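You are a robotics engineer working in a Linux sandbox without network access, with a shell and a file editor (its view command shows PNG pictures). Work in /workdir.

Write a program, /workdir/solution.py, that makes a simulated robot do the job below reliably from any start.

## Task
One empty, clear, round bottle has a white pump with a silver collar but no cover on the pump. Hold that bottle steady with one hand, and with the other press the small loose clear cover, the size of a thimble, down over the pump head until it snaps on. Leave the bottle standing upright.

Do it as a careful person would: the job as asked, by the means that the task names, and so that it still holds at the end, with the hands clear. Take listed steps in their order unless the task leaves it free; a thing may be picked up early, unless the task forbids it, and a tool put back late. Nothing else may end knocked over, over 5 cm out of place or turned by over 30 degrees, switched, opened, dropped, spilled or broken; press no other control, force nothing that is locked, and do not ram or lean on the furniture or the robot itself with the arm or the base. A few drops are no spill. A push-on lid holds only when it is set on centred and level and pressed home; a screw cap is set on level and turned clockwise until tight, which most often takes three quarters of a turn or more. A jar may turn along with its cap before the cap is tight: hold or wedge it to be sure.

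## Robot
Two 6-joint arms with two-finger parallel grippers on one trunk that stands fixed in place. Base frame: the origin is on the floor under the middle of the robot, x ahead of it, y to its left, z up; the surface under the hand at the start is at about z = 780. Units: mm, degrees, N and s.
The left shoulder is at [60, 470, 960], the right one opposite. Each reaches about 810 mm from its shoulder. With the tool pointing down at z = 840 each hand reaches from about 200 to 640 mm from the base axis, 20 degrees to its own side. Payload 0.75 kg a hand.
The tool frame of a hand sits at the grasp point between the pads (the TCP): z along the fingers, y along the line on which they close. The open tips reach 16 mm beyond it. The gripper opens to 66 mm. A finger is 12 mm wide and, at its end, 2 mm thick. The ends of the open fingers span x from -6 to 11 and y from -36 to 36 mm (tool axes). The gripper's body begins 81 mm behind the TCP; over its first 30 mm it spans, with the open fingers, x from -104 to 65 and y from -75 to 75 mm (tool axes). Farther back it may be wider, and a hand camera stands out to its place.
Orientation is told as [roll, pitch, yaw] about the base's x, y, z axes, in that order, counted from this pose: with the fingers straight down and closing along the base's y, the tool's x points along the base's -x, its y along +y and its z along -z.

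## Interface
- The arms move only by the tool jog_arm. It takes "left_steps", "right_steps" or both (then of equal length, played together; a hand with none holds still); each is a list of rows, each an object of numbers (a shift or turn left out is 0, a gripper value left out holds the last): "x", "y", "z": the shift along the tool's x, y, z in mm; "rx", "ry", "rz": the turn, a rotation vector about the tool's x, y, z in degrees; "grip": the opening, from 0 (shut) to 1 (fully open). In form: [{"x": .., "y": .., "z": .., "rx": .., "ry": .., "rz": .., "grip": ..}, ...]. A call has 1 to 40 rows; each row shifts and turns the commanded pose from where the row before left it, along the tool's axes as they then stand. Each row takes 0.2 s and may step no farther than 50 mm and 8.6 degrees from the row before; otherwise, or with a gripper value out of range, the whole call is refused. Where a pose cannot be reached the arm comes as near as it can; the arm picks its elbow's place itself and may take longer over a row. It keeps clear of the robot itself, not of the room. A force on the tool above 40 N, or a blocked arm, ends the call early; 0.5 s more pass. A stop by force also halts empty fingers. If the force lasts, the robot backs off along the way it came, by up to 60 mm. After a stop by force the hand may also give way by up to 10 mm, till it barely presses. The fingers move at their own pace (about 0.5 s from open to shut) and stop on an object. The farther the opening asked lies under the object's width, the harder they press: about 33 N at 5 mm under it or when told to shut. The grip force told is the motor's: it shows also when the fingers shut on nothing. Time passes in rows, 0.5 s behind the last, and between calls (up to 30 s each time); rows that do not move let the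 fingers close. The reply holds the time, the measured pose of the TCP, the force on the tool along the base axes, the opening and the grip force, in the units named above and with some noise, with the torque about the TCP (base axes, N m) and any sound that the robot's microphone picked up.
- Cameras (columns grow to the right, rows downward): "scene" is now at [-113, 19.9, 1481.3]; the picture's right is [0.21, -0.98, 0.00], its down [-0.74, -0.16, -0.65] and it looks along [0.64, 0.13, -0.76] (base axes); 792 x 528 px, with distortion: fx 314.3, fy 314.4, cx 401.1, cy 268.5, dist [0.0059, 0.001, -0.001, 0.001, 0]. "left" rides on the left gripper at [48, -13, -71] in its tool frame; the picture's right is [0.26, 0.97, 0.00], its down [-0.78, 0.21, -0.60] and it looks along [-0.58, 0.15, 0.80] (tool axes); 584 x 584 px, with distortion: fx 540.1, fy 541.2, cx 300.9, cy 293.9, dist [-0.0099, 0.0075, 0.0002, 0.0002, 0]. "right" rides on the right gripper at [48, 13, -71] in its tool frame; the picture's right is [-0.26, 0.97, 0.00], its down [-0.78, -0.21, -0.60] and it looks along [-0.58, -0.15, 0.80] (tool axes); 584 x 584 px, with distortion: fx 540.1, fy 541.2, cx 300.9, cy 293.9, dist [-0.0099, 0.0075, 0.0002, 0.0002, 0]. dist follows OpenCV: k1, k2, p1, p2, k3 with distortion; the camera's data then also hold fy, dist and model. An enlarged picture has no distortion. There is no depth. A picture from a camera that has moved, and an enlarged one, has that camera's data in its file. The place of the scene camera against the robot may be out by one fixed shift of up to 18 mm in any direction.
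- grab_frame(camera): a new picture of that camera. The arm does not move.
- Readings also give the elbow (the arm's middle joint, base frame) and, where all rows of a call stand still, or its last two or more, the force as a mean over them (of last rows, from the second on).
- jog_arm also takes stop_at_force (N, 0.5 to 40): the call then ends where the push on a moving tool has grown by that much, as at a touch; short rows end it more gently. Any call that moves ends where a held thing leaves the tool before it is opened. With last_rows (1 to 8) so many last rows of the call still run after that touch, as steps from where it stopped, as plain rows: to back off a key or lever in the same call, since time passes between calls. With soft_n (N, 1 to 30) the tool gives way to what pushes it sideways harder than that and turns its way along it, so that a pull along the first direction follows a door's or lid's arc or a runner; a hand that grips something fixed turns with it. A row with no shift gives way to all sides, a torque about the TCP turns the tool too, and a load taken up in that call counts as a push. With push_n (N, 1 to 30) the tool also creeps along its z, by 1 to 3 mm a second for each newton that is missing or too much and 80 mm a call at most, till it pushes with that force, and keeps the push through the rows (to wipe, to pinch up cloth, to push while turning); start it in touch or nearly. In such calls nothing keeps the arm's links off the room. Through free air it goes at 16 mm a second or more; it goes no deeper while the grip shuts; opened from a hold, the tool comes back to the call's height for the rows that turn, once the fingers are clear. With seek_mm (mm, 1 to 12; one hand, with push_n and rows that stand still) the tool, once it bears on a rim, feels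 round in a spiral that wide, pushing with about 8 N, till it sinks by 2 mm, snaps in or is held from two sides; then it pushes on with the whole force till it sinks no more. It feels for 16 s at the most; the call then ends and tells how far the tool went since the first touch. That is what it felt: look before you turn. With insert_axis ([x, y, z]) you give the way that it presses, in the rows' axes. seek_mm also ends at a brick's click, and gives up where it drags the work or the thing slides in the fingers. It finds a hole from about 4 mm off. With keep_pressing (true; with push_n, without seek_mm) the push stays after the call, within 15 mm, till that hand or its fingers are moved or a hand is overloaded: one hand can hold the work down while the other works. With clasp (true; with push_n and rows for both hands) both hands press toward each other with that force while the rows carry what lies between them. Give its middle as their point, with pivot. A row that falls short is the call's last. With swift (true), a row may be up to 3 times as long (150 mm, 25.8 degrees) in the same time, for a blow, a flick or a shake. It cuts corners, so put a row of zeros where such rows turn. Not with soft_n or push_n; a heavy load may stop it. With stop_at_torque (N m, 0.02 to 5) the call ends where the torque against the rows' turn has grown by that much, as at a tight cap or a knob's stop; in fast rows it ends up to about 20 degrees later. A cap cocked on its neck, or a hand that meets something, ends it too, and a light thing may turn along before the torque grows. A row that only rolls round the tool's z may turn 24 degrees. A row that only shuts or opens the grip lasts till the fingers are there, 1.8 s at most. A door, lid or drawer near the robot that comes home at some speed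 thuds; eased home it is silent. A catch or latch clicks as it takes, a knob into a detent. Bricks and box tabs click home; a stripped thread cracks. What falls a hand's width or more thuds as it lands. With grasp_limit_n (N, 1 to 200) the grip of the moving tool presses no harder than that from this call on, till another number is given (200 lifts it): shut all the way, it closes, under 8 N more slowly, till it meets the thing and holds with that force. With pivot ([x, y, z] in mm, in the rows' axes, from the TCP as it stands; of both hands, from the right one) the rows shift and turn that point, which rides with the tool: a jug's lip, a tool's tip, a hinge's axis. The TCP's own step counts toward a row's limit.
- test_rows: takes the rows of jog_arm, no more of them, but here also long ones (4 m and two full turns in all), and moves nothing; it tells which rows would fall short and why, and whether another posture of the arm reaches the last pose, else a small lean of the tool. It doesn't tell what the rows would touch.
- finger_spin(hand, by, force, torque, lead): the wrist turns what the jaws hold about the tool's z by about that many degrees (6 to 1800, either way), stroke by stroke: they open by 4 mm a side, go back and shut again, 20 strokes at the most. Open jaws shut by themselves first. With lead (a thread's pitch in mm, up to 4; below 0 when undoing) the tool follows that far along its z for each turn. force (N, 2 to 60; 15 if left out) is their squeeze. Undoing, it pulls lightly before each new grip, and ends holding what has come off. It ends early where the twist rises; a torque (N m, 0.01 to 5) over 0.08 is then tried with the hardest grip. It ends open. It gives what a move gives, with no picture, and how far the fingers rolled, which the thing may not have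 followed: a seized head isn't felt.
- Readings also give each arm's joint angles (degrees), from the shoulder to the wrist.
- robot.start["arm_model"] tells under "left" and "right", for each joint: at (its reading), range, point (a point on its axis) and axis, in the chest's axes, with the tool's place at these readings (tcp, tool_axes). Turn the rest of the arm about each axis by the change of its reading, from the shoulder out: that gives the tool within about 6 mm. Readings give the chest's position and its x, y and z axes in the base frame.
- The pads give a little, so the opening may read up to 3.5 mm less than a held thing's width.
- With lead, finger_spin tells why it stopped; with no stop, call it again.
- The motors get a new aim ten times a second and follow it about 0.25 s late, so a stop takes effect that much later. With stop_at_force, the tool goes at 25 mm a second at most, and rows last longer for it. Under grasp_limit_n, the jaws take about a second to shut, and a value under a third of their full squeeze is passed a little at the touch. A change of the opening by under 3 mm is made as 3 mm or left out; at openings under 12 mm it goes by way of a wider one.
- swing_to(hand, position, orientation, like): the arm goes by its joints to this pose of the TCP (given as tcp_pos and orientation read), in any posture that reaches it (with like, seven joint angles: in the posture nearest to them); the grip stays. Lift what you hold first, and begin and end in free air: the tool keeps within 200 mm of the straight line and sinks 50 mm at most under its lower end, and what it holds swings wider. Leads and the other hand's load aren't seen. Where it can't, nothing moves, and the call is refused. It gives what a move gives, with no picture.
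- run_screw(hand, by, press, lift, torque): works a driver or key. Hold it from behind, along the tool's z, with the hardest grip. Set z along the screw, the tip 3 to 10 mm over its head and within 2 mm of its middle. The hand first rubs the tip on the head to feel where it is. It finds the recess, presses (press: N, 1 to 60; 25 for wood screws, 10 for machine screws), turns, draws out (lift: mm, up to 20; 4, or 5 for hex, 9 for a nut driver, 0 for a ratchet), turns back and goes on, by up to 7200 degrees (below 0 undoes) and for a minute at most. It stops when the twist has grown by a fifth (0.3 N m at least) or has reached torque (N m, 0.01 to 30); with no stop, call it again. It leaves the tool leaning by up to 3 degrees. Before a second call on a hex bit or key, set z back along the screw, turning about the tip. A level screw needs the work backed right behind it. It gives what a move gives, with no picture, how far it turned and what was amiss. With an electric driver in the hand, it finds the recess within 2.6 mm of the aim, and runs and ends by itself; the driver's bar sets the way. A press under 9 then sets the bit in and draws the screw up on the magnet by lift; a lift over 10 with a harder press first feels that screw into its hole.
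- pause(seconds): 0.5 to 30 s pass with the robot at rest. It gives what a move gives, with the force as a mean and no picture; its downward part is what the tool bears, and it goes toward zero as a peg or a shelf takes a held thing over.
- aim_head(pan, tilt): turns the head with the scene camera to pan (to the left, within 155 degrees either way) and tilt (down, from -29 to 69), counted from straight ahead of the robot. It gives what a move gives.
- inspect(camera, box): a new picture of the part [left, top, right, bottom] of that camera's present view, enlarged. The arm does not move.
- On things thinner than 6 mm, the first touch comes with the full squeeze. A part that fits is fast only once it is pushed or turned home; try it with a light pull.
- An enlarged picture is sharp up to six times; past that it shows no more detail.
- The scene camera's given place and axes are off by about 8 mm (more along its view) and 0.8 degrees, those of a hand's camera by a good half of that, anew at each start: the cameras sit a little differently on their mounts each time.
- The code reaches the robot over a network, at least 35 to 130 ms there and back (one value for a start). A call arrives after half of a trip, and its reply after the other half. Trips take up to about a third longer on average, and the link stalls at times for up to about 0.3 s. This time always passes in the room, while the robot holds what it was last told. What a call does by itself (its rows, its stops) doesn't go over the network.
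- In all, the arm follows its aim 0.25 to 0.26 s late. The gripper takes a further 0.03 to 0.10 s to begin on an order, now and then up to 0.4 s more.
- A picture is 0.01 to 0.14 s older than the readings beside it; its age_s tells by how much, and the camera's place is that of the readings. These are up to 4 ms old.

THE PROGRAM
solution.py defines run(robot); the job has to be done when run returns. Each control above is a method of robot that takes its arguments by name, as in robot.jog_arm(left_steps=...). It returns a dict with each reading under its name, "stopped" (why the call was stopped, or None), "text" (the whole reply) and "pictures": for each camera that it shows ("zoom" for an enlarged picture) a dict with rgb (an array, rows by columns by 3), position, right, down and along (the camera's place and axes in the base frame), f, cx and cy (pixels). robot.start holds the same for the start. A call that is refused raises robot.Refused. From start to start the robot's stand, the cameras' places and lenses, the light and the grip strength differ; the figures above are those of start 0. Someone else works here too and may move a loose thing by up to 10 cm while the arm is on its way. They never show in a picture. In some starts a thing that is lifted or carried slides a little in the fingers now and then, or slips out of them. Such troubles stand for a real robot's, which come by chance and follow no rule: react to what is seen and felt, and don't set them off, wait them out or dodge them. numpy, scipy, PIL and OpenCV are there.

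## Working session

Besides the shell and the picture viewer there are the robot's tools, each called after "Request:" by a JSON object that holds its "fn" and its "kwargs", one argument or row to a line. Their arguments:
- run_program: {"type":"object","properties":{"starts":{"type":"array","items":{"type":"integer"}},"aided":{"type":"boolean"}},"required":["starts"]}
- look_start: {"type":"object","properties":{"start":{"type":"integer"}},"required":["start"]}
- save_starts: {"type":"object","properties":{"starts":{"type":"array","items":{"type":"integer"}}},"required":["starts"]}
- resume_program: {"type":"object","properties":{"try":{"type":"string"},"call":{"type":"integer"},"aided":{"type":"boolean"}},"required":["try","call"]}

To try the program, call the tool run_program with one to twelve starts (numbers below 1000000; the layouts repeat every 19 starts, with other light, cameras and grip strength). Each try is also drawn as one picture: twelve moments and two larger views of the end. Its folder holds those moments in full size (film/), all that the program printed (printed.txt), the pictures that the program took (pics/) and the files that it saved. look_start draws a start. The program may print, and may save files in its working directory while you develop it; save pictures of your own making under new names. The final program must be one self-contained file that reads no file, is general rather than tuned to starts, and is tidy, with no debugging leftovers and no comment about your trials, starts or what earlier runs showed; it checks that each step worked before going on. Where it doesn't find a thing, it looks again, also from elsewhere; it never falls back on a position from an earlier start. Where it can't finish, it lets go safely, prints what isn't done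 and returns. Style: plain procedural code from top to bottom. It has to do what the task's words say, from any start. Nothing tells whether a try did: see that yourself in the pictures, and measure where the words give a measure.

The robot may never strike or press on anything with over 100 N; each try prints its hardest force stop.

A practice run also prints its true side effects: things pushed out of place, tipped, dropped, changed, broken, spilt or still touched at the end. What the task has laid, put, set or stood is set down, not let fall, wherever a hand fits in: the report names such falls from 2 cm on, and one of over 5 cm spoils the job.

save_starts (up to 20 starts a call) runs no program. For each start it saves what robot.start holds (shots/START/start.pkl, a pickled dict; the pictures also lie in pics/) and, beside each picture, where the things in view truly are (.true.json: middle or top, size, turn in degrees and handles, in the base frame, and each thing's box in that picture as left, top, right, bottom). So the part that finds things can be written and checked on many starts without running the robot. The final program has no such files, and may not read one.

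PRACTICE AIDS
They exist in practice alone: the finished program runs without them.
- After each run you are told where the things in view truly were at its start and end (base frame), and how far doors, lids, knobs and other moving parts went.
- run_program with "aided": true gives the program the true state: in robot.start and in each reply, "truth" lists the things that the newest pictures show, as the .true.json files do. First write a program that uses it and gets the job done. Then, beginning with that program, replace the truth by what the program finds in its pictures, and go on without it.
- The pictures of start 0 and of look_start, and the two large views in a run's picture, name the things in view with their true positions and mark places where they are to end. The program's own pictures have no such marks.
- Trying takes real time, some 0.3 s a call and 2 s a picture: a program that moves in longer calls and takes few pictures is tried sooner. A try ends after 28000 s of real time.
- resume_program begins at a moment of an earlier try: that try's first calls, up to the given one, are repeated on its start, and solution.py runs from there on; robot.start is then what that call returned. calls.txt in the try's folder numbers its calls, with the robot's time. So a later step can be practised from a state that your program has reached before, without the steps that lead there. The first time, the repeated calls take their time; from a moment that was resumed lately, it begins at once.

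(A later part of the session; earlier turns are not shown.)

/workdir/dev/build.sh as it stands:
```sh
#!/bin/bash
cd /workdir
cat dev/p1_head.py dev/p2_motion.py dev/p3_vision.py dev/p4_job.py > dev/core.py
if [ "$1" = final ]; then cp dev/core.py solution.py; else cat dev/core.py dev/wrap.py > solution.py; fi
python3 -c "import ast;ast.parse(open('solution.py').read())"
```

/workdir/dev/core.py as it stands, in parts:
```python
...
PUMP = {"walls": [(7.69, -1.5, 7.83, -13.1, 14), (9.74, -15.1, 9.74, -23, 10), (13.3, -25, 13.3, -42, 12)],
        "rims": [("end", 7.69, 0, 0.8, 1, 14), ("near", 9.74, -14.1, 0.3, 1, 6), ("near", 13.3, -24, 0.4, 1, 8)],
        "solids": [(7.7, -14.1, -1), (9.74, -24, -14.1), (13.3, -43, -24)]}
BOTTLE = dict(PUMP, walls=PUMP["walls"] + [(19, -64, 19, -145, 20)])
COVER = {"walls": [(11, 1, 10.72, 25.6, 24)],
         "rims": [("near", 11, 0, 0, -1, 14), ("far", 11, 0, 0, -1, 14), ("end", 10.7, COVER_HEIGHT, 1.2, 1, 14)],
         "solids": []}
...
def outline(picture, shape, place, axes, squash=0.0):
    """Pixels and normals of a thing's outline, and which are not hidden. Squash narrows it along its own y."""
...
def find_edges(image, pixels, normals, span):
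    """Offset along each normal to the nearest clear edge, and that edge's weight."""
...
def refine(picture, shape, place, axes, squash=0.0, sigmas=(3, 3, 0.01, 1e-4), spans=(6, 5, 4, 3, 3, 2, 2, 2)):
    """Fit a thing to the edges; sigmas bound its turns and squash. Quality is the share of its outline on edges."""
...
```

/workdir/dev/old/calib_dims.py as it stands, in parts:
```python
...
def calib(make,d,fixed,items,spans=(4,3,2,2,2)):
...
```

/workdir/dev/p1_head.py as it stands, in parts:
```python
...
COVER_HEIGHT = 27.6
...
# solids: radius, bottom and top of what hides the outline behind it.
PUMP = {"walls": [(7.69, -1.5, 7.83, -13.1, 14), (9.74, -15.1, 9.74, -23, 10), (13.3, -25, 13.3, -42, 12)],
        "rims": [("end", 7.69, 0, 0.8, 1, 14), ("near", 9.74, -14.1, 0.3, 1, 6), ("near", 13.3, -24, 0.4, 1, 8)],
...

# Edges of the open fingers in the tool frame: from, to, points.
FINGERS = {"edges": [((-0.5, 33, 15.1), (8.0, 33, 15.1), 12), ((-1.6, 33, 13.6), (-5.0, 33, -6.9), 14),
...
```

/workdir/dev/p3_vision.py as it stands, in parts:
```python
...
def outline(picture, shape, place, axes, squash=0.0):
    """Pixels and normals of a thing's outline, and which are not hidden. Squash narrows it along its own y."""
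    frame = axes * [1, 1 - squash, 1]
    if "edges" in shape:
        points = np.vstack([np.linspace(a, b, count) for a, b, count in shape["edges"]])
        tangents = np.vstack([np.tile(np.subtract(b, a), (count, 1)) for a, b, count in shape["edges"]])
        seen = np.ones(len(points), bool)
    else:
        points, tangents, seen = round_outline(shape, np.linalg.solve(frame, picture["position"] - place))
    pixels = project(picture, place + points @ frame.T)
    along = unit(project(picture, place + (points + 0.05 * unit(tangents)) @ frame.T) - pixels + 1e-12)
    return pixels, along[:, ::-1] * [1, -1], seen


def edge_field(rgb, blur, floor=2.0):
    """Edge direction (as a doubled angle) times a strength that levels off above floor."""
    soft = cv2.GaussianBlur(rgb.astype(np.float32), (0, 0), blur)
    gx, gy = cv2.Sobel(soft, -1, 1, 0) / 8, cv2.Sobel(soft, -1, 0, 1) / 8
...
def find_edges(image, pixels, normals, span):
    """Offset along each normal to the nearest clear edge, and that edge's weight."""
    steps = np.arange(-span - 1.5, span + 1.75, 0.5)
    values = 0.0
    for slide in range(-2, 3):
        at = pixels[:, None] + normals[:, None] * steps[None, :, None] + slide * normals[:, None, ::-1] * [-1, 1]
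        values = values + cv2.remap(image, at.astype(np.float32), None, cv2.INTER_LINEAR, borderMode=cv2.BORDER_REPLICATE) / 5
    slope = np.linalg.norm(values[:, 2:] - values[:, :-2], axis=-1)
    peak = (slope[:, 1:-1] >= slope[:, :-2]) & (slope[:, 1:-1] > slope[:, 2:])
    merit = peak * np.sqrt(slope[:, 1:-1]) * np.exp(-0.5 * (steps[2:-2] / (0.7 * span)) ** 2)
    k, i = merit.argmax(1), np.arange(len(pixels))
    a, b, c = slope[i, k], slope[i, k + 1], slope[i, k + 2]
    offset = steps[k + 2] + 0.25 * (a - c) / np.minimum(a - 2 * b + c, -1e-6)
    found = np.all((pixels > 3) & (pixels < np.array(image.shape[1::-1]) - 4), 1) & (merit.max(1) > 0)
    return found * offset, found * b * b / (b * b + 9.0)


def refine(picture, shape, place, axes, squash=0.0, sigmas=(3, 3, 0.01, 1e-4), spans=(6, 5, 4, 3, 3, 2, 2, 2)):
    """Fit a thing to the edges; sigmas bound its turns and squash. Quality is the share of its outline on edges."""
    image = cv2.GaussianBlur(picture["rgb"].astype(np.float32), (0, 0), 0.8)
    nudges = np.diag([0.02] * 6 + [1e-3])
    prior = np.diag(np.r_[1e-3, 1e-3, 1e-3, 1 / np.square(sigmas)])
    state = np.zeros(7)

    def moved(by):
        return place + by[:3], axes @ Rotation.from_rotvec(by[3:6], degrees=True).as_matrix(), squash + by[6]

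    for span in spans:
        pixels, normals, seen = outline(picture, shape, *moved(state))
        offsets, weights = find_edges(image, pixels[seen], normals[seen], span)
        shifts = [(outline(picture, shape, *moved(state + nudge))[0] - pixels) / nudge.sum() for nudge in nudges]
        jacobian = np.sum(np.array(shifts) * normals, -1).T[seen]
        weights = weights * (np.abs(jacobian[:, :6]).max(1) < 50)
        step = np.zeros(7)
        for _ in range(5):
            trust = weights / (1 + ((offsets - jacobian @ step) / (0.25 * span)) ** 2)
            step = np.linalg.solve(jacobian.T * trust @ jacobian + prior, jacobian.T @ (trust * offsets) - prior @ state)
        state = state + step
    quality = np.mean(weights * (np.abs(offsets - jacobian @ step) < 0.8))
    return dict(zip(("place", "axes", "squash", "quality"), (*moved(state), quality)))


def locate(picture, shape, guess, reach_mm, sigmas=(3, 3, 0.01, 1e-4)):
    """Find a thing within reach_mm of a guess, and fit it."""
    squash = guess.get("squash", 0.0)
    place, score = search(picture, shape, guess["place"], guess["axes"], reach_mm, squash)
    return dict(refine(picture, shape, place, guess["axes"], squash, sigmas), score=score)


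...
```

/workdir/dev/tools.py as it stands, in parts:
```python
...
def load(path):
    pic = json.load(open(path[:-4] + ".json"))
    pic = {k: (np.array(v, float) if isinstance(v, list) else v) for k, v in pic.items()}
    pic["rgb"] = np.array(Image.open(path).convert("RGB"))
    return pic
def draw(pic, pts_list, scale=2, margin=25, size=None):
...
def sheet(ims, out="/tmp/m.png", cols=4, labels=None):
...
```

```bash
cd /workdir; ls runs; cat runs/*_start4/printed.txt | cut -c1-170
```

```text
002_start0
003_start0
004_start1
004_start2
004_start3
006_start0
007_start0
008_start0
009_start0
010_start4
010_start5
010_start6
  TRUTH cap [340.0, -50.0, 794.0] tilt 0
  TRUTH pump [500.0, -20.0, 853.0] tilt 0
  pic 2 pick_cover COVER: [352.6 -52.2 786.3] lean [0.4 2.8] sq 0.000 score 0.83 q 0.91
      steer miss [-0.2 -0.8  0.1] [-0.1  0.3 -0.4] call 9
  pic 3 pick_cover COVER: [349.6 -50.  785.4] lean [-0.1  2.8] sq 0.000 score 0.91 q 0.92
      steer miss [0.6 0.6 1. ] [-0.  -0.4  0.2] call 11
  pic 4 pick_cover COVER: [348.7 -49.9 785. ] lean [-0.1  2.8] sq 0.000 score 0.92 q 0.91
      steer miss [-0.1 -0.1 -0.8] [ 0.1  0.3 -0.2] call 13
  pic 5 pick_cover COVER: [348.4 -49.1 784.7] lean [-0.5  2.6] sq 0.000 score 0.91 q 0.88
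      trim [-0.5  0.7 -1. ] -> [-0.5  0.7 -1. ] in 0 call 14
  pic 6 pick_cover COVER: [347.6 -49.1 785.4] lean [-0.6  2.5] sq 0.062 score 0.92 q 0.92
  TRUTH cap [340.0, -50.0, 815.0] tilt 0
      steer miss [0.2 1.2 4. ] [ 0.8 -0.3 -0.2] call 17
  TRUTH cap [338.0, -105.0, 953.0] tilt 1
  pic 7 see_held COVER: [ 345.3 -109.   942.3] lean [-0.2  3.8] sq 0.064 score 0.77 q 0.76
    held [18.  -0.9 16.7] [-0.664  0.001 -0.747] 19.7
  pic 10 hold_bottle BOTTLE: [506.4 -21.3 940.3] lean [-2.1  0. ] sq 0.000 score 0.63 q 0.63
      steer miss [ 0.7 -0.6 -1.1] [0.5 0.  0.3] call 26
  pic 11 hold_bottle BOTTLE: [501.8 -18.2 935.9] lean [-3.6  1.3] sq -0.000 score 0.70 q 0.51
      steer miss [-0.1 -0.5  1.7] [0.  0.4 0.1] call 28
  pic 12 hold_bottle BOTTLE: [503.6 -19.4 939.1] lean [-1.4  0.1] sq -0.000 score 0.60 q 0.50
      steer miss [-0.3  1.4  4. ] [-0.4 -0.3  0.1] call 30
  pic 13 hold_bottle BOTTLE: [504.5 -19.5 940. ] lean [-0.9 -0.3] sq -0.000 score 0.66 q 0.55
      trim [-0.1  1.8  4.9] -> [-0.7  0.4 -0.5] in 1 call 32
  pic 14 hold_bottle BOTTLE: [503.4 -16.5 938.3] lean [-1.2 -0.2] sq -0.000 score 0.61 q 0.50
  TRUTH cap [456.0, -54.0, 981.0] tilt 4
  pic 15 set_cover/see_held COVER: [458.6 -53.3 964.1] lean [ 0.  -0.3] sq 0.064 score 0.77 q 0.85
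    held [16.5  0.5 17.1] [-0.666 -0.007 -0.746] 19.7
  pic 15 set_cover PUMP: [502.4 -19.3 929.8] lean [-2.   1.6] sq -0.000 score 0.75 q 0.72
  TRUTH cap [488.0, -27.0, 965.0] tilt 4
      steer miss [ 0.3 -1.8 -0.4] [-0.5 -0.4 -0.5] call 37
  pic 16 set_cover/see_held COVER: [489.6 -27.6 948. ] lean [-1.4  1.5] sq 0.065 score 0.85 q 0.89
    held [17.3  0.2 16.6] [-0.671 -0.004 -0.741] 19.7
  pic 16 set_cover PUMP: [501.3 -20.  933. ] lean [-0.8  4.2] sq -0.000 score 0.66 q 0.63
  TRUTH cap [499.0, -17.0, 960.0] tilt 2
      steer miss [-0.2 -0.2 -0.1] [-0.1  0.3  0.2] call 39
  pic 17 set_cover/see_held COVER: [501.7 -18.7 944.4] lean [-1.4  3.9] sq 0.064 score 0.85 q 0.84
    held [16.8  0.2 16.5] [-0.667 -0.003 -0.745] 19.7
  pic 17 set_cover PUMP: [501.8 -20.3 934.4] lean [-1.   4.2] sq -0.000 score 0.62 q 0.51
    off [ 0.6  0.6 10. ] true [ 0.6  2.2 10.3]
  TRUTH cap [500.0, -18.0, 955.0] tilt 2
      trim [ 0.1 -1.3 -5.9] -> [-0.2  0.3  0.6] in 3 call 43
  pic 18 set_cover/see_held COVER: [500.7 -20.5 937.9] lean [-0.4  5.1] sq 0.026 score 0.77 q 0.84
    held [17.6  0.9 15.8] [-0.67  -0.005 -0.743] 20.9
  pic 18 set_cover PUMP: [500.8 -20.1 935.5] lean [-0.8  4.4] sq -0.000 score 0.71 q 0.63
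    off [-0.4 -0.4  2.4] true [0.  0.  3.3]
  TRUTH cap [500.0, -19.0, 949.0] tilt 2
      trim [ 0.1 -0.  -7.4] -> [-0.6 -0.7 -2. ] in 2 call 46
  pic 19 set_cover/see_held COVER: [503.2 -19.  932.2] lean [-2.3  4. ] sq 0.013 score 0.76 q 0.80
    held [16.4  0.4 17.2] [-0.639  0.001 -0.769] 20.9
  pic 19 set_cover PUMP: [500.9 -19.9 936.2] lean [-0.8  4.3] sq -0.000 score 0.72 q 0.73
    off [ 2.4 -0.6 -4. ] true [ 1.4  0.1 -3.7]
  TRUTH cap [499.0, -19.0, 939.0] tilt 2
      trim [-2.1 -1.8 -7.9] -> [-0.3 -0.2  1.2] in 1 call 48
  pic 20 set_cover/see_held COVER: [501.1 -20.9 922.8] lean [-1.1  5.4] sq 0.013 score 0.73 q 0.77
    held [16.8  0.4 17.1] [-0.646  0.002 -0.763] 20.9
  pic 20 set_cover PUMP: [500.6 -19.6 936.6] lean [-0.8  4.4] sq 0.000 score 0.75 q 0.80
    off [  0.1  -0.4 -13.9] true [ -0.1   1.4 -12.7]
      trim [-0.2 -0.3 -7.2] -> [-1.  -1.4 -5.6] in 2 call 51
  TRUTH cap [500.0, -18.0, 930.0] tilt 1
  pic 21 set_cover PUMP: [500.9 -18.2 936.3] lean [-0.9  4.4] sq 0.000 score 0.69 q 0.77
  pic 21 set_cover COVER: [503.3 -18.5 913.3] lean [-2.3  3.2] sq 0.000 score 0.77 q 0.67
    set [  2.5  -0.2 -23. ] [  0.    1.  -21.7]
      steer miss [ 1.6  2.5 17.7] [ 0.9 -1.1  0.1] call 54
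      steer miss [-0.1 -1.3 -1.8] [-0.1 -0.1  0.2] call 56
      trim [ 0.  -1.8 -6.8] -> [-0.3  0.3  2. ] in 4 call 61
      trim [-0.2 -0.1 -2.9] -> [-0.1 -0.2 -3.3] in 1 call 62
    press 4 [-0.1  0.4  2. ] [-6.8, -7.4, 4.9]
    press 8 [0.3 0.1 0.1] [-1.9, -3.2, 10.8]
  CALL 65 press_cover/bear_down/command STOP None ['heard: snap']
    press 12 [ 0.3  0.8 -3. ] [-4.7, -6.9, 11.9]
      steer miss [ 0.4  1.5 14. ] [ 1.2 -0.9  0.1] call 67
  TRUTH cap [501.0, -20.0, 924.0] tilt 1
  TRUTH pump [502.0, -21.0, 853.0] tilt 1
RESULT snapped True
END [502. -21. 924.] 0 [502. -21. 853.] 0 calls 72 pics 24
```

```bash
cd /workdir && cat > dev/off.py <<'EOF'
import sys, pickle, glob; sys.path.insert(0, '/workdir/dev')
from core import *
from tools import draw, sheet
import tools; tools.np = np; tools.cv2 = cv2
np.set_printoptions(suppress=True, linewidth=200, precision=2)
def record(name):
    d = name if name.startswith('runs') else sorted(glob.glob('/workdir/runs/*_start%s' % name))[-1]
    return pickle.load(open(d + '/log.pkl', 'rb'))
def picture(rec, i):
    p = dict(rec['pics'][i]); p['rgb'] = cv2.imdecode(p['png'], 1)
    if p['cam'] in ('left', 'right'): p['position'] = p['position'] + p['pose'][1] @ rec['mount'][p['cam']]
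    return p
def pts(pic, shape, f):
    px, n, seen = outline(pic, shape, f['place'], f['axes'], f.get('squash', 0)); return px[seen]
def gamma(pic, g=0.6):
    return dict(pic, rgb=(255 * (pic['rgb'] / 255.) ** g).astype(np.uint8))
EOF
python3 - <<'EOF'
import sys; sys.path.insert(0,'/workdir/dev')
from off import *
import core
ims=[];lab=[]
for s,ii in (('5',(19,22)),('4',(17,))):
    rec=record(s)
    for i in ii:
        pic=picture(rec,i)
        fs=[(pts(pic,getattr(core,f[1]),f[5]),(255,0,0) if f[1]=='COVER' else (0,255,0)) for f in rec['fits'] if f[0]==i]
        ims.append(draw(pic,fs,size=760,margin=14));lab.append((s,i))
sheet(ims,cols=3,labels=lab)
EOF
```

```text
(no output)
```

View /tmp/m.png

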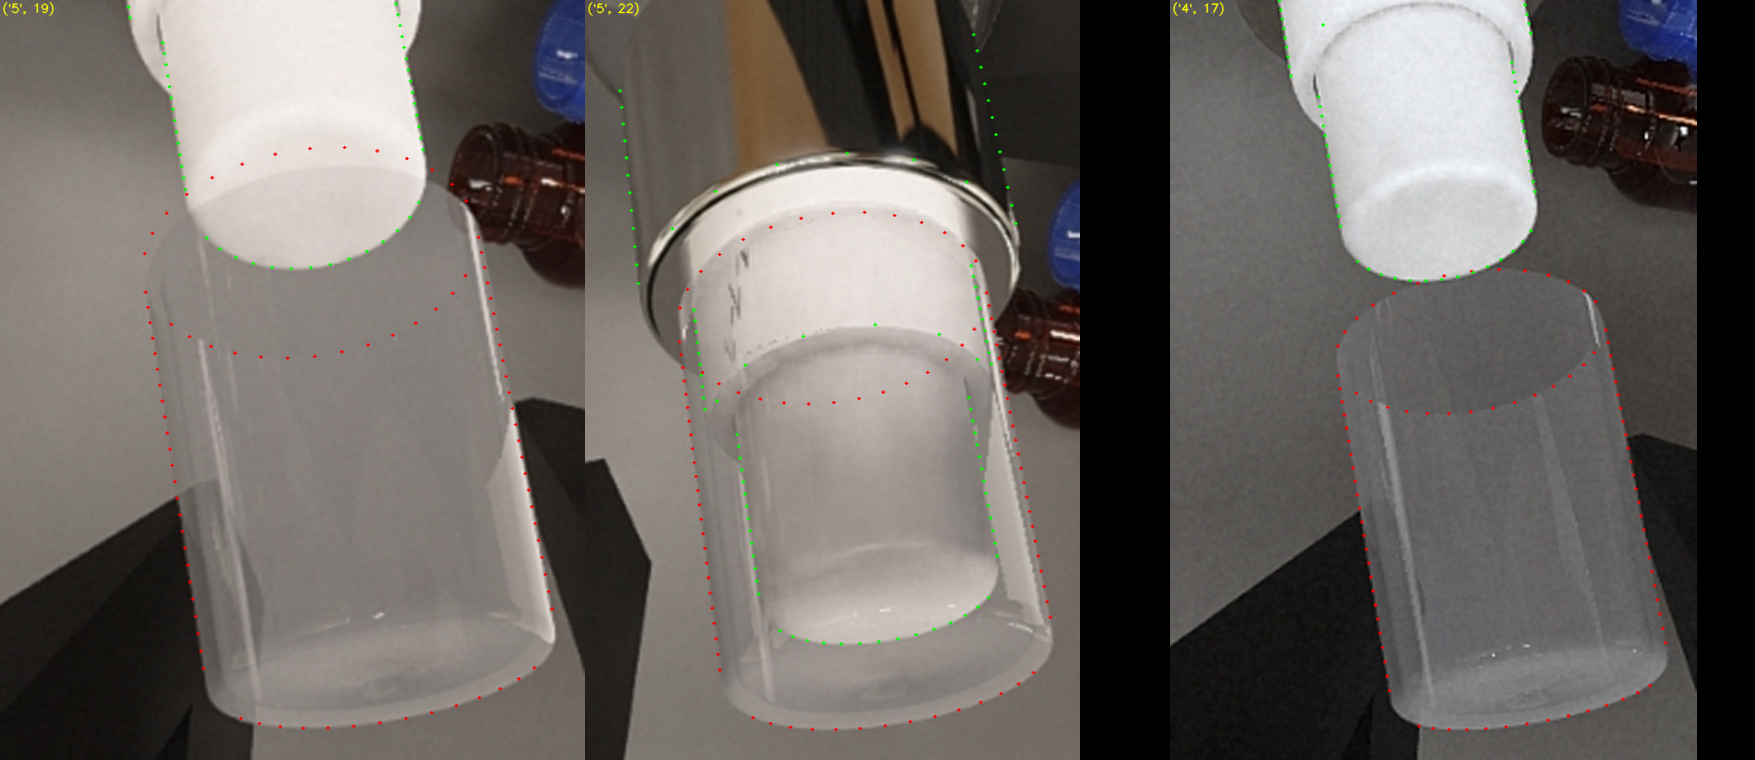

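```bash
cd /workdir && python3 - <<'EOF'
import sys; sys.path.insert(0,'/workdir/dev')
from off import *
import core
ims=[];lab=[]
for s,i,name in (('4',15,'PUMP'),('4',11,'BOTTLE'),('6',21,'PUMP')):
    rec=record(s)
    pic=picture(rec,i)
    fs=[(pts(pic,PUMP,f[5]),(0,255,0)) for f in rec['fits'] if f[0]==i and f[1]==name]
    ims.append(draw(gamma(pic,0.8),fs,size=760,margin=22));lab.append((s,i))
sheet(ims,cols=3,labels=lab)
import json
for t in json.load(open('shots/4/pics/000_scene.true.json')) if isinstance(json.load(open('shots/4/pics/000_scene.true.json')),list) else json.load(open('shots/4/pics/000_scene.true.json'))['things']:
    if t['name'] in ('overcap','treatment pump','round bottle') or 'head' in t['name']: print(t)
EOF
```

```text
{'name': 'round bottle', 'centre': [500.0, -20.0, 843.0], 'size': [38.0, 38.0, 125.0], 'yaw': -90.0, 'tilt': 0, 'foot_top_z': [780.0, 905.0], 'box': [289, 273, 311, 308]}
{'name': 'treatment pump', 'centre': [500.0, -20.0, 853.0], 'size': [27.0, 27.0, 132.0], 'yaw': -90.0, 'tilt': 0, 'foot_top_z': [787.0, 919.0], 'box': [288, 263, 301, 289]}
{'name': 'clear round bottle pump head', 'centre': [500.0, -20.0, 925.0], 'handles': [[500.0, -20.0, 933.0]], 'moves': 'slides', 'axis': [0.0, 0.0, -1.0], 'now': -0.0, 'shut_open': [0.0, 5.0], 'box': [288, 259, 296, 268]}
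{'name': 'overcap', 'centre': [340.0, -50.0, 794.0], 'size': [22.0, 22.0, 27.0], 'yaw': -90.0, 'tilt': 0, 'foot_top_z': [780.0, 807.0], 'box': [323, 339, 333, 352]}
{'name': 'round bottle', 'centre': [517.0, 161.0, 799.0], 'size': [38.0, 38.0, 125.0], 'yaw': 2.0, 'tilt': 90, 'foot_top_z': [777.0, 821.0], 'box': [198, 302, 255, 328]}
{'name': 'round bottle', 'centre': [555.0, 161.0, 799.0], 'size': [38.0, 38.0, 125.0], 'yaw': 2.0, 'tilt': 90, 'foot_top_z': [777.0, 821.0], 'box': [199, 291, 254, 313]}
{'name': 'round bottle', 'centre': [593.0, 162.0, 799.0], 'size': [38.0, 38.0, 125.0], 'yaw': 1.0, 'tilt': 90, 'foot_top_z': [773.0, 825.0], 'box': [200, 281, 246, 300]}
{'name': 'round bottle', 'centre': [630.0, 164.0, 799.0], 'size': [38.0, 38.0, 125.0], 'yaw': -179.0, 'tilt': 90, 'foot_top_z': [773.0, 826.0], 'box': [198, 272, 244, 295]}
{'name': 'clear lotion sample bottle pump head', 'centre': [627.0, -397.0, 929.0], 'handles': [[627.0, -397.0, 937.0]], 'moves': 'slides', 'axis': [0.0, 0.0, -1.0], 'now': -0.0, 'shut_open': [0.0, 5.0], 'box': [416, 197, 422, 204]}
{'name': 'treatment pump', 'centre': [627.0, -397.0, 857.0], 'size': [27.0, 27.0, 132.0], 'yaw': -90.0, 'tilt': 0, 'foot_top_z': [790.0, 923.0], 'box': [413, 202, 423, 214]}
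{'name': 'overcap', 'centre': [503.0, 485.0, 914.0], 'size': [22.0, 22.0, 27.0], 'yaw': -78.0, 'tilt': 0, 'foot_top_z': [900.0, 928.0], 'box': [18, 321, 42, 338]}
{'name': 'clear square bottle pump head', 'centre': [503.0, 485.0, 916.0], 'handles': [[503.0, 485.0, 924.0]], 'moves': 'slides', 'axis': [0.0, 0.0, -1.0], 'now': -0.0, 'shut_open': [0.0, 5.0], 'box': [21, 324, 37, 335]}
```

View /tmp/m.png

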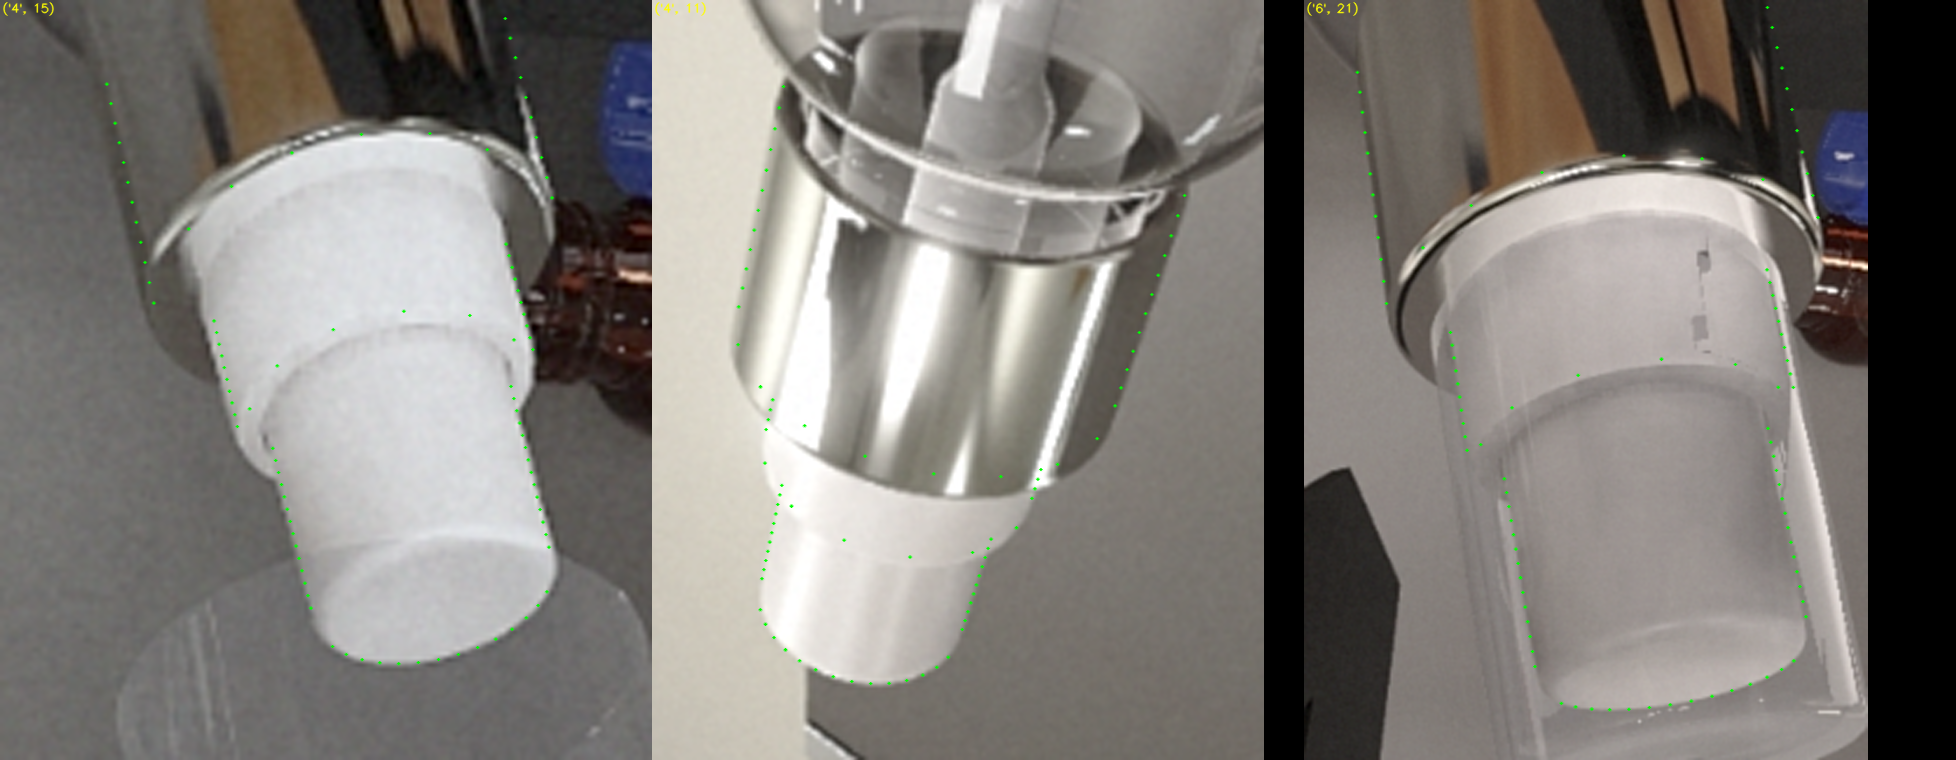

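```bash
cd /workdir && cat > dev/calib.py <<'EOF'
import sys; sys.path.insert(0,'/workdir/dev')
from off import *
import core
NAMES='rh0 rh1 fh rn hn rc hc fc hb rb rt hcap ft seat fn'.split()
T0=np.array([7.8,7.95,0.8,10.15,-13.6,13.6,-23.3,0.6,-43,19,10.72,27.3,1.2,-21.8,0.3])
SIG=np.array([.5,.5,.5,.5,1,.4,1,.4,2,.3,.5,.3,.5,1.5,.2])
def shapes(t):
    rh0,rh1,fh,rn,hn,rc,hc,fc,hb,rb,rt,hcap,ft,seat,fn=t
    pump={"walls":[(rh0,-1.5,rh1,-12.5,14),(rn,-15,rn,-22,10),(rc,-25,rc,-41,12)],
          "rims":[("end",rh0,0,fh,1,16),("end",rn,hn,fn,1,14),("end",rc,hc,fc,1,14)],
          "solids":[(8.2,-14,0),(10.5,-23.5,-13.6),(14,-43,-23.3)]}
    bottle=dict(pump,walls=pump['walls']+[(rb,-66,rb,-145,20)])
    cover={"walls":[(11,1,rt,25.3,24)],"rims":[("near",11,0,0,-1,14),("far",11,0,0,-1,14),("end",rt,hcap,ft,1,14)],"solids":[]}
    return dict(PUMP=pump,BOTTLE=bottle,COVER=cover)
views=[]
for s in sys.argv[1:]:
    rec=record(s)
    last=max(f[0] for f in rec['fits'] if f[1]=='PUMP')
    for f in rec['fits']:
        i=f[0]; P=rec['pics'][i]
        if f[1]=='PUMP' and i==last: kind='SEATED'
        elif f[1]=='PUMP' and P['true']['cap'][2]>953: kind='PUMP'
        elif f[1]=='BOTTLE' and P['gap']>50: kind='BOTTLE'
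        elif f[1]=='COVER' and P['gap']>50 and P['true']['cap'][2]<800: kind='COVER'
        else: continue
        pic=picture(rec,i)
        views.append(dict(kind=kind,pic=pic,img=cv2.GaussianBlur(pic['rgb'].astype(np.float32),(0,0),0.8),place=f[5]['place'].copy(),axes=f[5]['axes'],name=(s,i)))
def model(v,t,d):
    S=shapes(t); pl=v['place']+d[:3]; ax=v['axes']@Rotation.from_rotvec([d[3],d[4],0],degrees=True).as_matrix()
    if v['kind']=='SEATED':
        a=outline(v['pic'],S['PUMP'],pl,ax); b=outline(v['pic'],dict(S['COVER'],rims=S['COVER']['rims'][::2]),pl+t[13]*ax[:,2],ax)
        return [np.concatenate([x,y]) for x,y in zip(a,b)]
    return outline(v['pic'],S[v['kind']],pl,ax)
t=T0.copy(); n=len(t)
for v in views:
    f=refine(v['pic'],shapes(t)['PUMP' if v['kind']=='SEATED' else v['kind']],v['place'],v['axes']); v['place'],v['axes']=f['place'],f['axes']
for span in (5,4,3,3,2,2,2,2):
    Js=[];R=[];W=[]
    for k,v in enumerate(views):
        px,nm,seen=model(v,t,np.zeros(5))
        o,w=find_edges(v['img'],px[seen],nm[seen],span)
        J=np.zeros((seen.sum(),n+5*len(views)))
        for j in range(n): J[:,j]=((model(v,t+0.01*np.eye(n)[j],np.zeros(5))[0]-px)*nm).sum(1)[seen]/0.01
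        for j in range(5): J[:,n+5*k+j]=((model(v,t,0.02*np.eye(5)[j])[0]-px)*nm).sum(1)[seen]/0.02
        w=w*(np.abs(J).max(1)<50); Js.append(J);R.append(o);W.append(w); v['q']=np.mean(w*(np.abs(o)<0.8)); v['pts']=px[seen]
    J=np.vstack(Js);R=np.concatenate(R);W=np.concatenate(W)
    prior=np.diag(np.r_[1/SIG**2,np.tile([1e-3]*3+[0.05]*2,len(views))]); st=np.r_[t-T0,np.zeros(5*len(views))]
    step=np.zeros(J.shape[1])
    for _ in range(5):
        w=W/(1+((R-J@step)/(0.25*span))**2); H=J.T*w@J+prior
        step=np.linalg.solve(H,J.T@(w*R)-prior@st)
    t=t+step[:n]
    for k,v in enumerate(views):
        d=step[n+5*k:n+5*k+5]; v['place']=v['place']+d[:3]; v['axes']=v['axes']@Rotation.from_rotvec([d[3],d[4],0],degrees=True).as_matrix()
sd=np.sqrt(np.diag(np.linalg.inv(H)))[:n]
print(' '.join('%s=%.2f(%.2f)'%x for x in zip(NAMES,t,sd)))
for kind in ('COVER','BOTTLE','PUMP','SEATED'): print(kind,np.round([v['q'] for v in views if v['kind']==kind],2))
pick=[[v for v in views if v['kind']==kind][k] for kind,k in (('PUMP',0),('BOTTLE',1),('SEATED',-1))]
sheet([draw(gamma(v['pic'],.8),[(v['pts'],(0,255,0))],size=600,margin=15) for v in pick],cols=3)
EOF
python3 dev/calib.py 4 5 6
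```

```text
rh0=7.83(0.03) rh1=7.96(0.03) fh=1.03(0.29) rn=10.15(0.50) hn=-13.60(1.00) rc=13.62(0.04) hc=-23.52(0.28) fc=0.81(0.34) hb=-43.00(2.00) rb=18.63(0.08) rt=10.79(0.02) hcap=28.03(0.08) ft=1.55(0.22) seat=-22.69(0.11) fn=0.30(0.20)
COVER [0.92 0.92 0.93 0.92 0.25 0.93 0.93 0.91 0.34 0.92 0.93 0.91]
BOTTLE [0.57 0.7  0.59 0.57 0.84 0.66 0.52 0.48 0.54 0.74 0.32 0.32]
PUMP [0.84 0.58 0.54 0.63 0.69 0.46 0.34 0.66 0.51 0.43]
SEATED [0.81 0.69 0.56]
```

View /tmp/m.png

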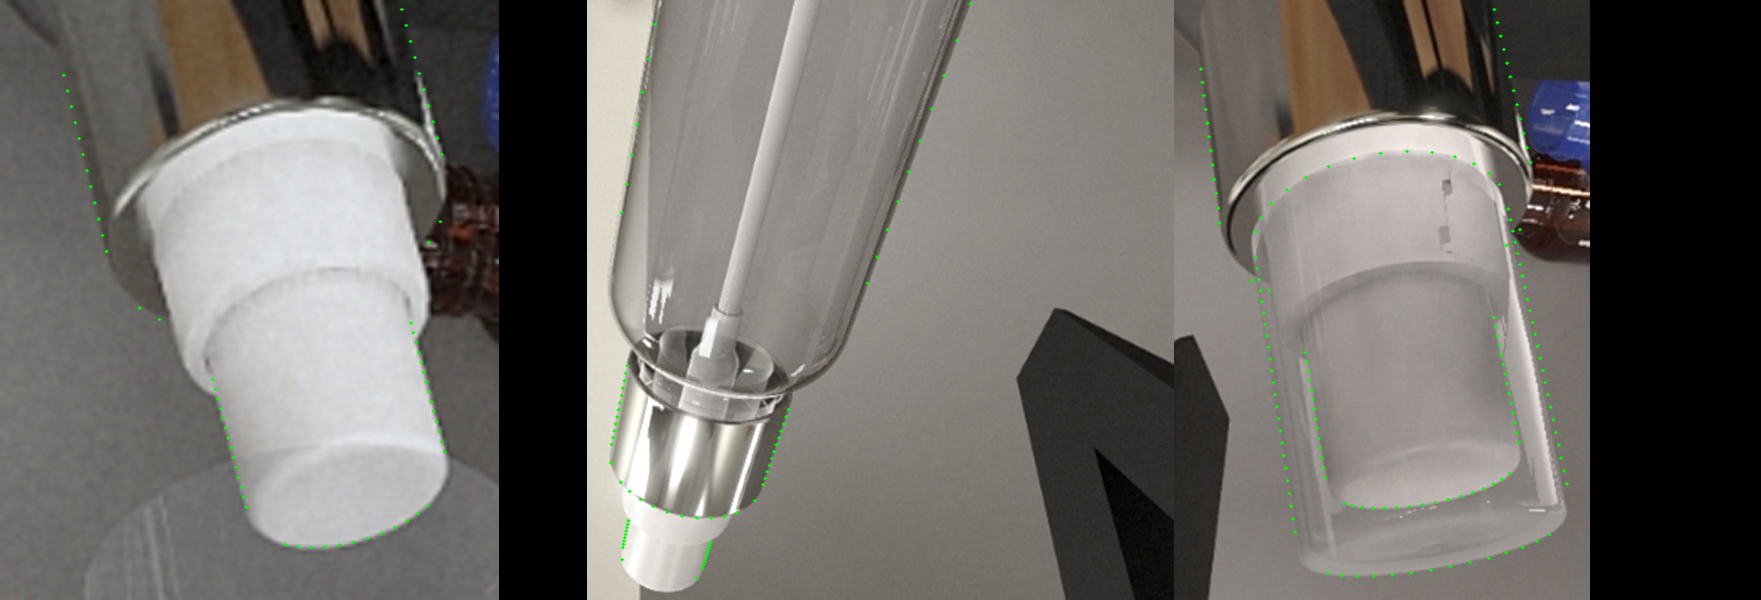

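```bash
cd /workdir && python3 - <<'EOF'
import re
s=open('dev/calib.py').read()
s=s.replace('"solids":[(8.2,-14,0),(10.5,-23.5,-13.6),(14,-43,-23.3)]','"solids":[(rh1+.2,-14,-0.5),(rn+.2,-23.2,-13.6),(rc+.2,-43,-23.3)]')
s=s.replace('(11,1,rt','(10.8,1,rt').replace('"near",11','"near",10.8').replace('"far",11','"far",10.8')
s=s.replace('T0=np.array([7.8,7.95,0.8,10.15,-13.6,13.6,-23.3,0.6,-43,19,10.72,27.3,1.2,-21.8,0.3])','T0=np.array([7.7,7.8,1.0,9.95,-13.4,13.4,-23.1,0.8,-43,19,10.55,27.3,1.3,-22,0.3])')
s=s.replace("v['q']=np.mean(w*(np.abs(o)<0.8))","v['q']=np.sum(w*(np.abs(o)<0.8))/np.all((px[seen]>3)&(px[seen]<580),1).sum()")
s=s.replace("f=refine(v['pic'],shapes(t)['PUMP' if v['kind']=='SEATED' else v['kind']],v['place'],v['axes'])","f=locate(v['pic'],shapes(t)['PUMP' if v['kind']=='SEATED' else v['kind']],v,4)")
open('dev/calib.py','w').write(s)
EOF
python3 dev/calib.py 4 5 6
```

```text
rh0=7.69(0.03) rh1=7.81(0.03) fh=1.20(0.20) rn=9.75(0.03) hn=-14.15(0.16) rc=13.36(0.04) hc=-23.26(0.22) fc=0.83(0.29) hb=-43.00(2.00) rb=18.36(0.07) rt=10.59(0.02) hcap=27.58(0.07) ft=1.65(0.21) seat=-22.35(0.08) fn=0.40(0.19)
COVER [0.92 0.92 0.93 0.92 0.99 0.93 0.93 0.92 0.99 0.92 0.93 0.91]
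BOTTLE [0.83 0.92 0.85 0.79 0.91 0.91 0.81 0.71 0.86 0.91 0.8  0.38]
PUMP [0.93 0.95 0.95 0.98 0.86 0.88 0.9  0.91 0.93 0.95]
SEATED [0.79 0.69 0.57]
```

View /tmp/m.png

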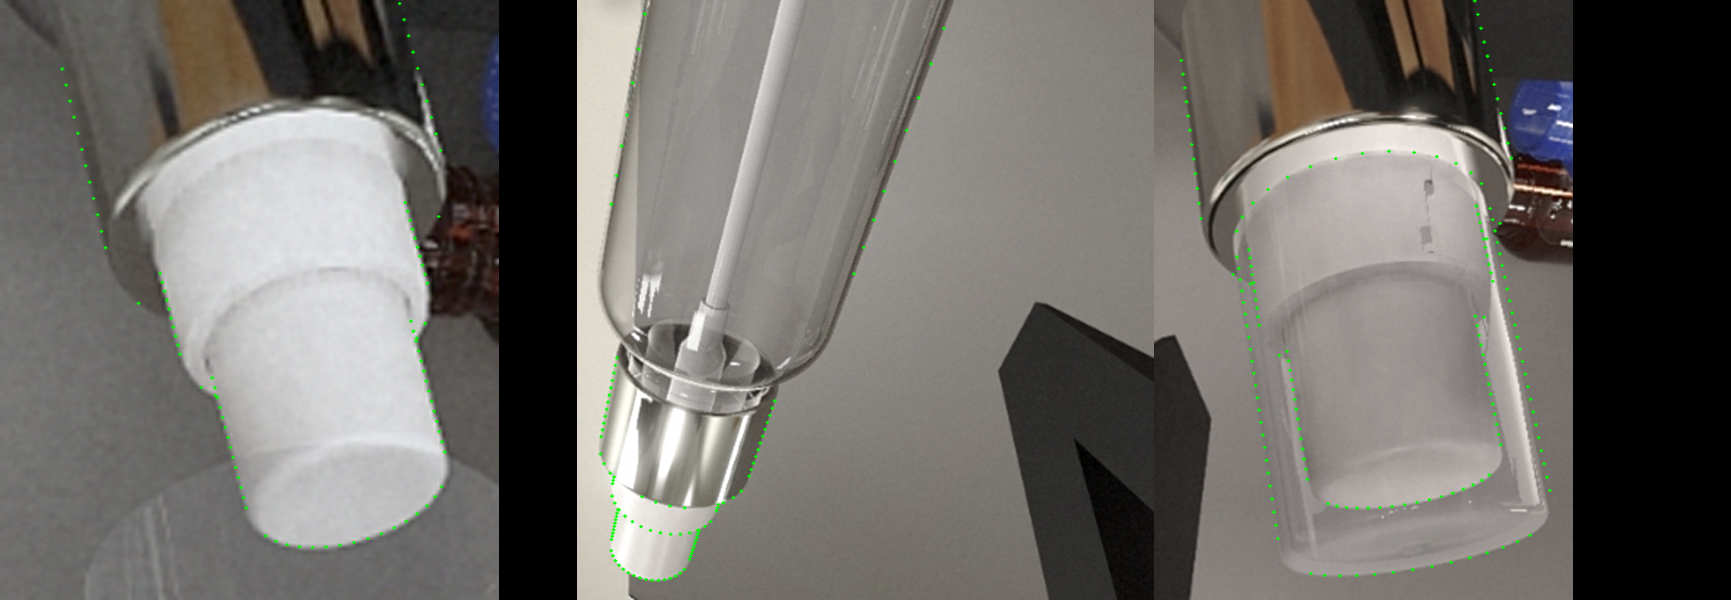

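```bash
cd /workdir && python3 - <<'EOF'
import re
s=open('dev/p1_head.py').read()
a=s.index('PUMP = {'); b=s.index('# Edges of the open')
s=s[:a]+'''PUMP = {"walls": [(7.69, -1.5, 7.81, -12.5, 14), (9.75, -15, 9.75, -22, 10), (13.36, -25, 13.36, -41, 12)],
        "rims": [("end", 7.69, 0, 1.2, 1, 16), ("end", 9.75, -14.15, 0.4, 1, 14), ("end", 13.36, -23.3, 0.8, 1, 14)],
        "solids": [(8.0, -14, -0.5), (9.95, -23.3, -14.1), (13.55, -43, -23.3)]}
BOTTLE = dict(PUMP, walls=PUMP["walls"] + [(18.4, -66, 18.4, -145, 20)])
COVER = {"walls": [(10.8, 1, 10.59, 25.3, 24)],
         "rims": [("near", 10.8, 0, 0, -1, 14), ("far", 10.8, 0, 0, -1, 14), ("end", 10.59, COVER_HEIGHT, 1.6, 1, 14)],
         "solids": []}

'''+s[b:]
open('dev/p1_head.py','w').write(s)
s=open('dev/p3_vision.py').read()
s=s.replace('''    found = np.all((pixels > 3) & (pixels < np.array(image.shape[1::-1]) - 4), 1) & (merit.max(1) > 0)
''','''    found = merit.max(1) > 0
''')
s=s.replace('''    return pixels, along[:, ::-1] * [1, -1], seen
''','''    return pixels, along[:, ::-1] * [1, -1], seen


def in_view(picture, pixels):
    return np.all((pixels > 3) & (pixels < np.array(picture["rgb"].shape[1::-1]) - 4), -1)
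''')
s=s.replace('''        offsets, weights = find_edges(image, pixels[seen], normals[seen], span)
''','''        seen = seen & in_view(picture, pixels)
        if seen.sum() < 30:
            return dict(place=place, axes=axes, squash=squash, quality=0.0)
        offsets, weights = find_edges(image, pixels[seen], normals[seen], span)
''')
open('dev/p3_vision.py','w').write(s)
EOF
dev/build.sh; python3 - <<'EOF'
import sys; sys.path.insert(0,'/workdir/dev')
from off import *
ims=[];lab=[]
for s,i in (('4',5),('4',6),('4',7),('4',16),('5',16),('5',18),('6',16),('6',21)):
    rec=record(s); pic=picture(rec,i)
    f=[f[5] for f in rec['fits'] if f[0]==i and f[1]=='COVER'][0]
    px=pts(pic,COVER,f); x0,y0=(px.min(0)-12).astype(int); x1,y1=(px.max(0)+12).astype(int)
    c=pic['rgb'][y0:y1,x0:x1].astype(np.float32); m=np.median(c)
    c=np.clip((cv2.GaussianBlur(c,(0,0),0.6)-m)*4+128,0,255).astype(np.uint8)
    ims.append(cv2.resize(c,None,fx=2.2,fy=2.2,interpolation=cv2.INTER_CUBIC));lab.append((s,i))
sheet(ims,cols=4,labels=lab)
EOF
```

```text
(no output)
```

View /tmp/m.png

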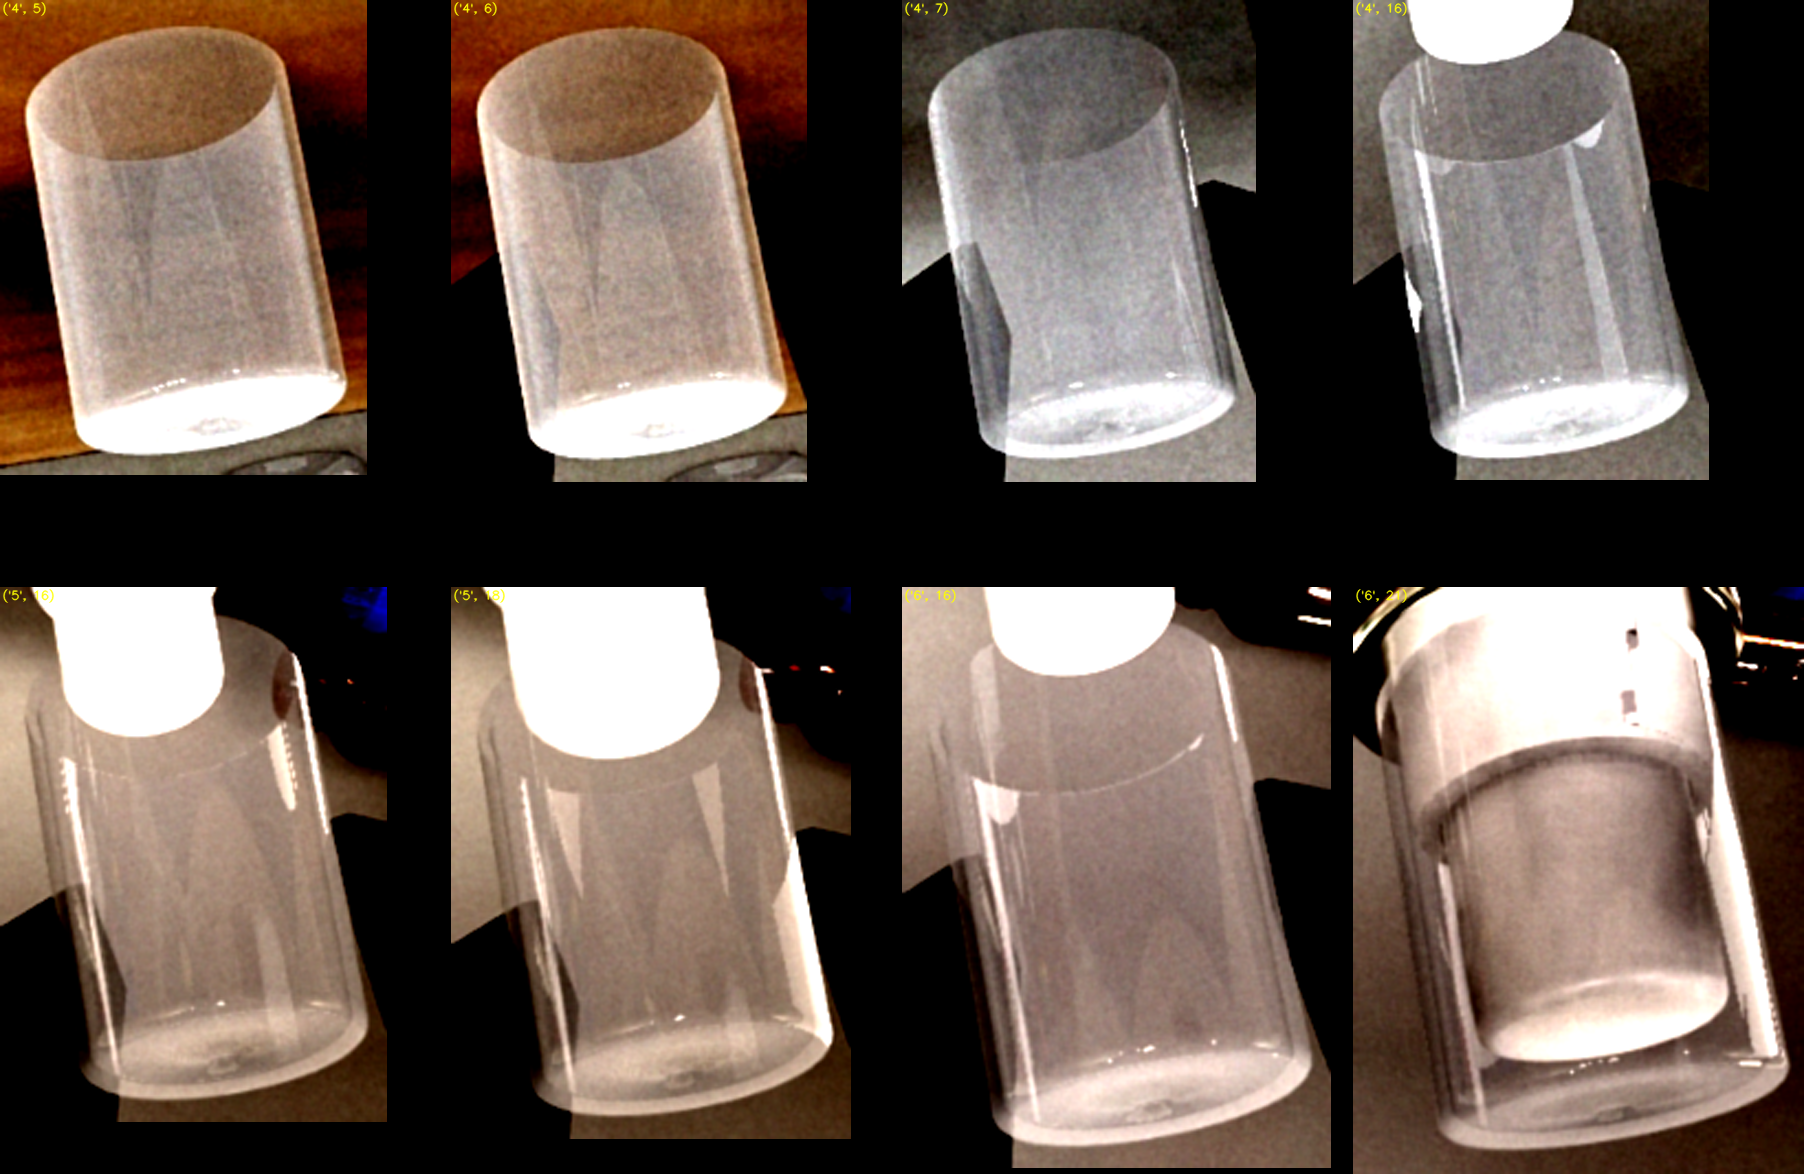

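```bash
cd /workdir && python3 - <<'EOF'
import sys; sys.path.insert(0,'/workdir/dev')
from off import *
ims=[];lab=[]
for s,i in (('4',1),('5',1),('6',1),('6',9)):
    rec=record(s); pic=picture(rec,i); print(pic['cam'],pic['rgb'].shape,pic['f'],pic['position'],[k for k in pic])
    ims.append(pic['rgb']);lab.append((s,i))
sheet(ims,cols=2,labels=lab)
EOF
```

```text
zoom (524, 792, 3) 1010.2 [-112.1   -8.2 1480.2] ['position', 'right', 'down', 'along', 'f', 'cx', 'cy', 'age_s', 'index', 'png', 'cam', 'who', 'true', 'call', 'pose', 'gap', 'rgb']
zoom (524, 792, 3) 953.5 [-112.1   -8.3 1480.3] ['position', 'right', 'down', 'along', 'f', 'cx', 'cy', 'age_s', 'index', 'png', 'cam', 'who', 'true', 'call', 'pose', 'gap', 'rgb']
zoom (524, 792, 3) 1235.9 [-111.9   -8.1 1480.4] ['position', 'right', 'down', 'along', 'f', 'cx', 'cy', 'age_s', 'index', 'png', 'cam', 'who', 'true', 'call', 'pose', 'gap', 'rgb']
zoom (524, 792, 3) 1235.9 [-111.9   -8.1 1480.4] ['position', 'right', 'down', 'along', 'f', 'cx', 'cy', 'age_s', 'index', 'png', 'cam', 'who', 'true', 'call', 'pose', 'gap', 'rgb']
```

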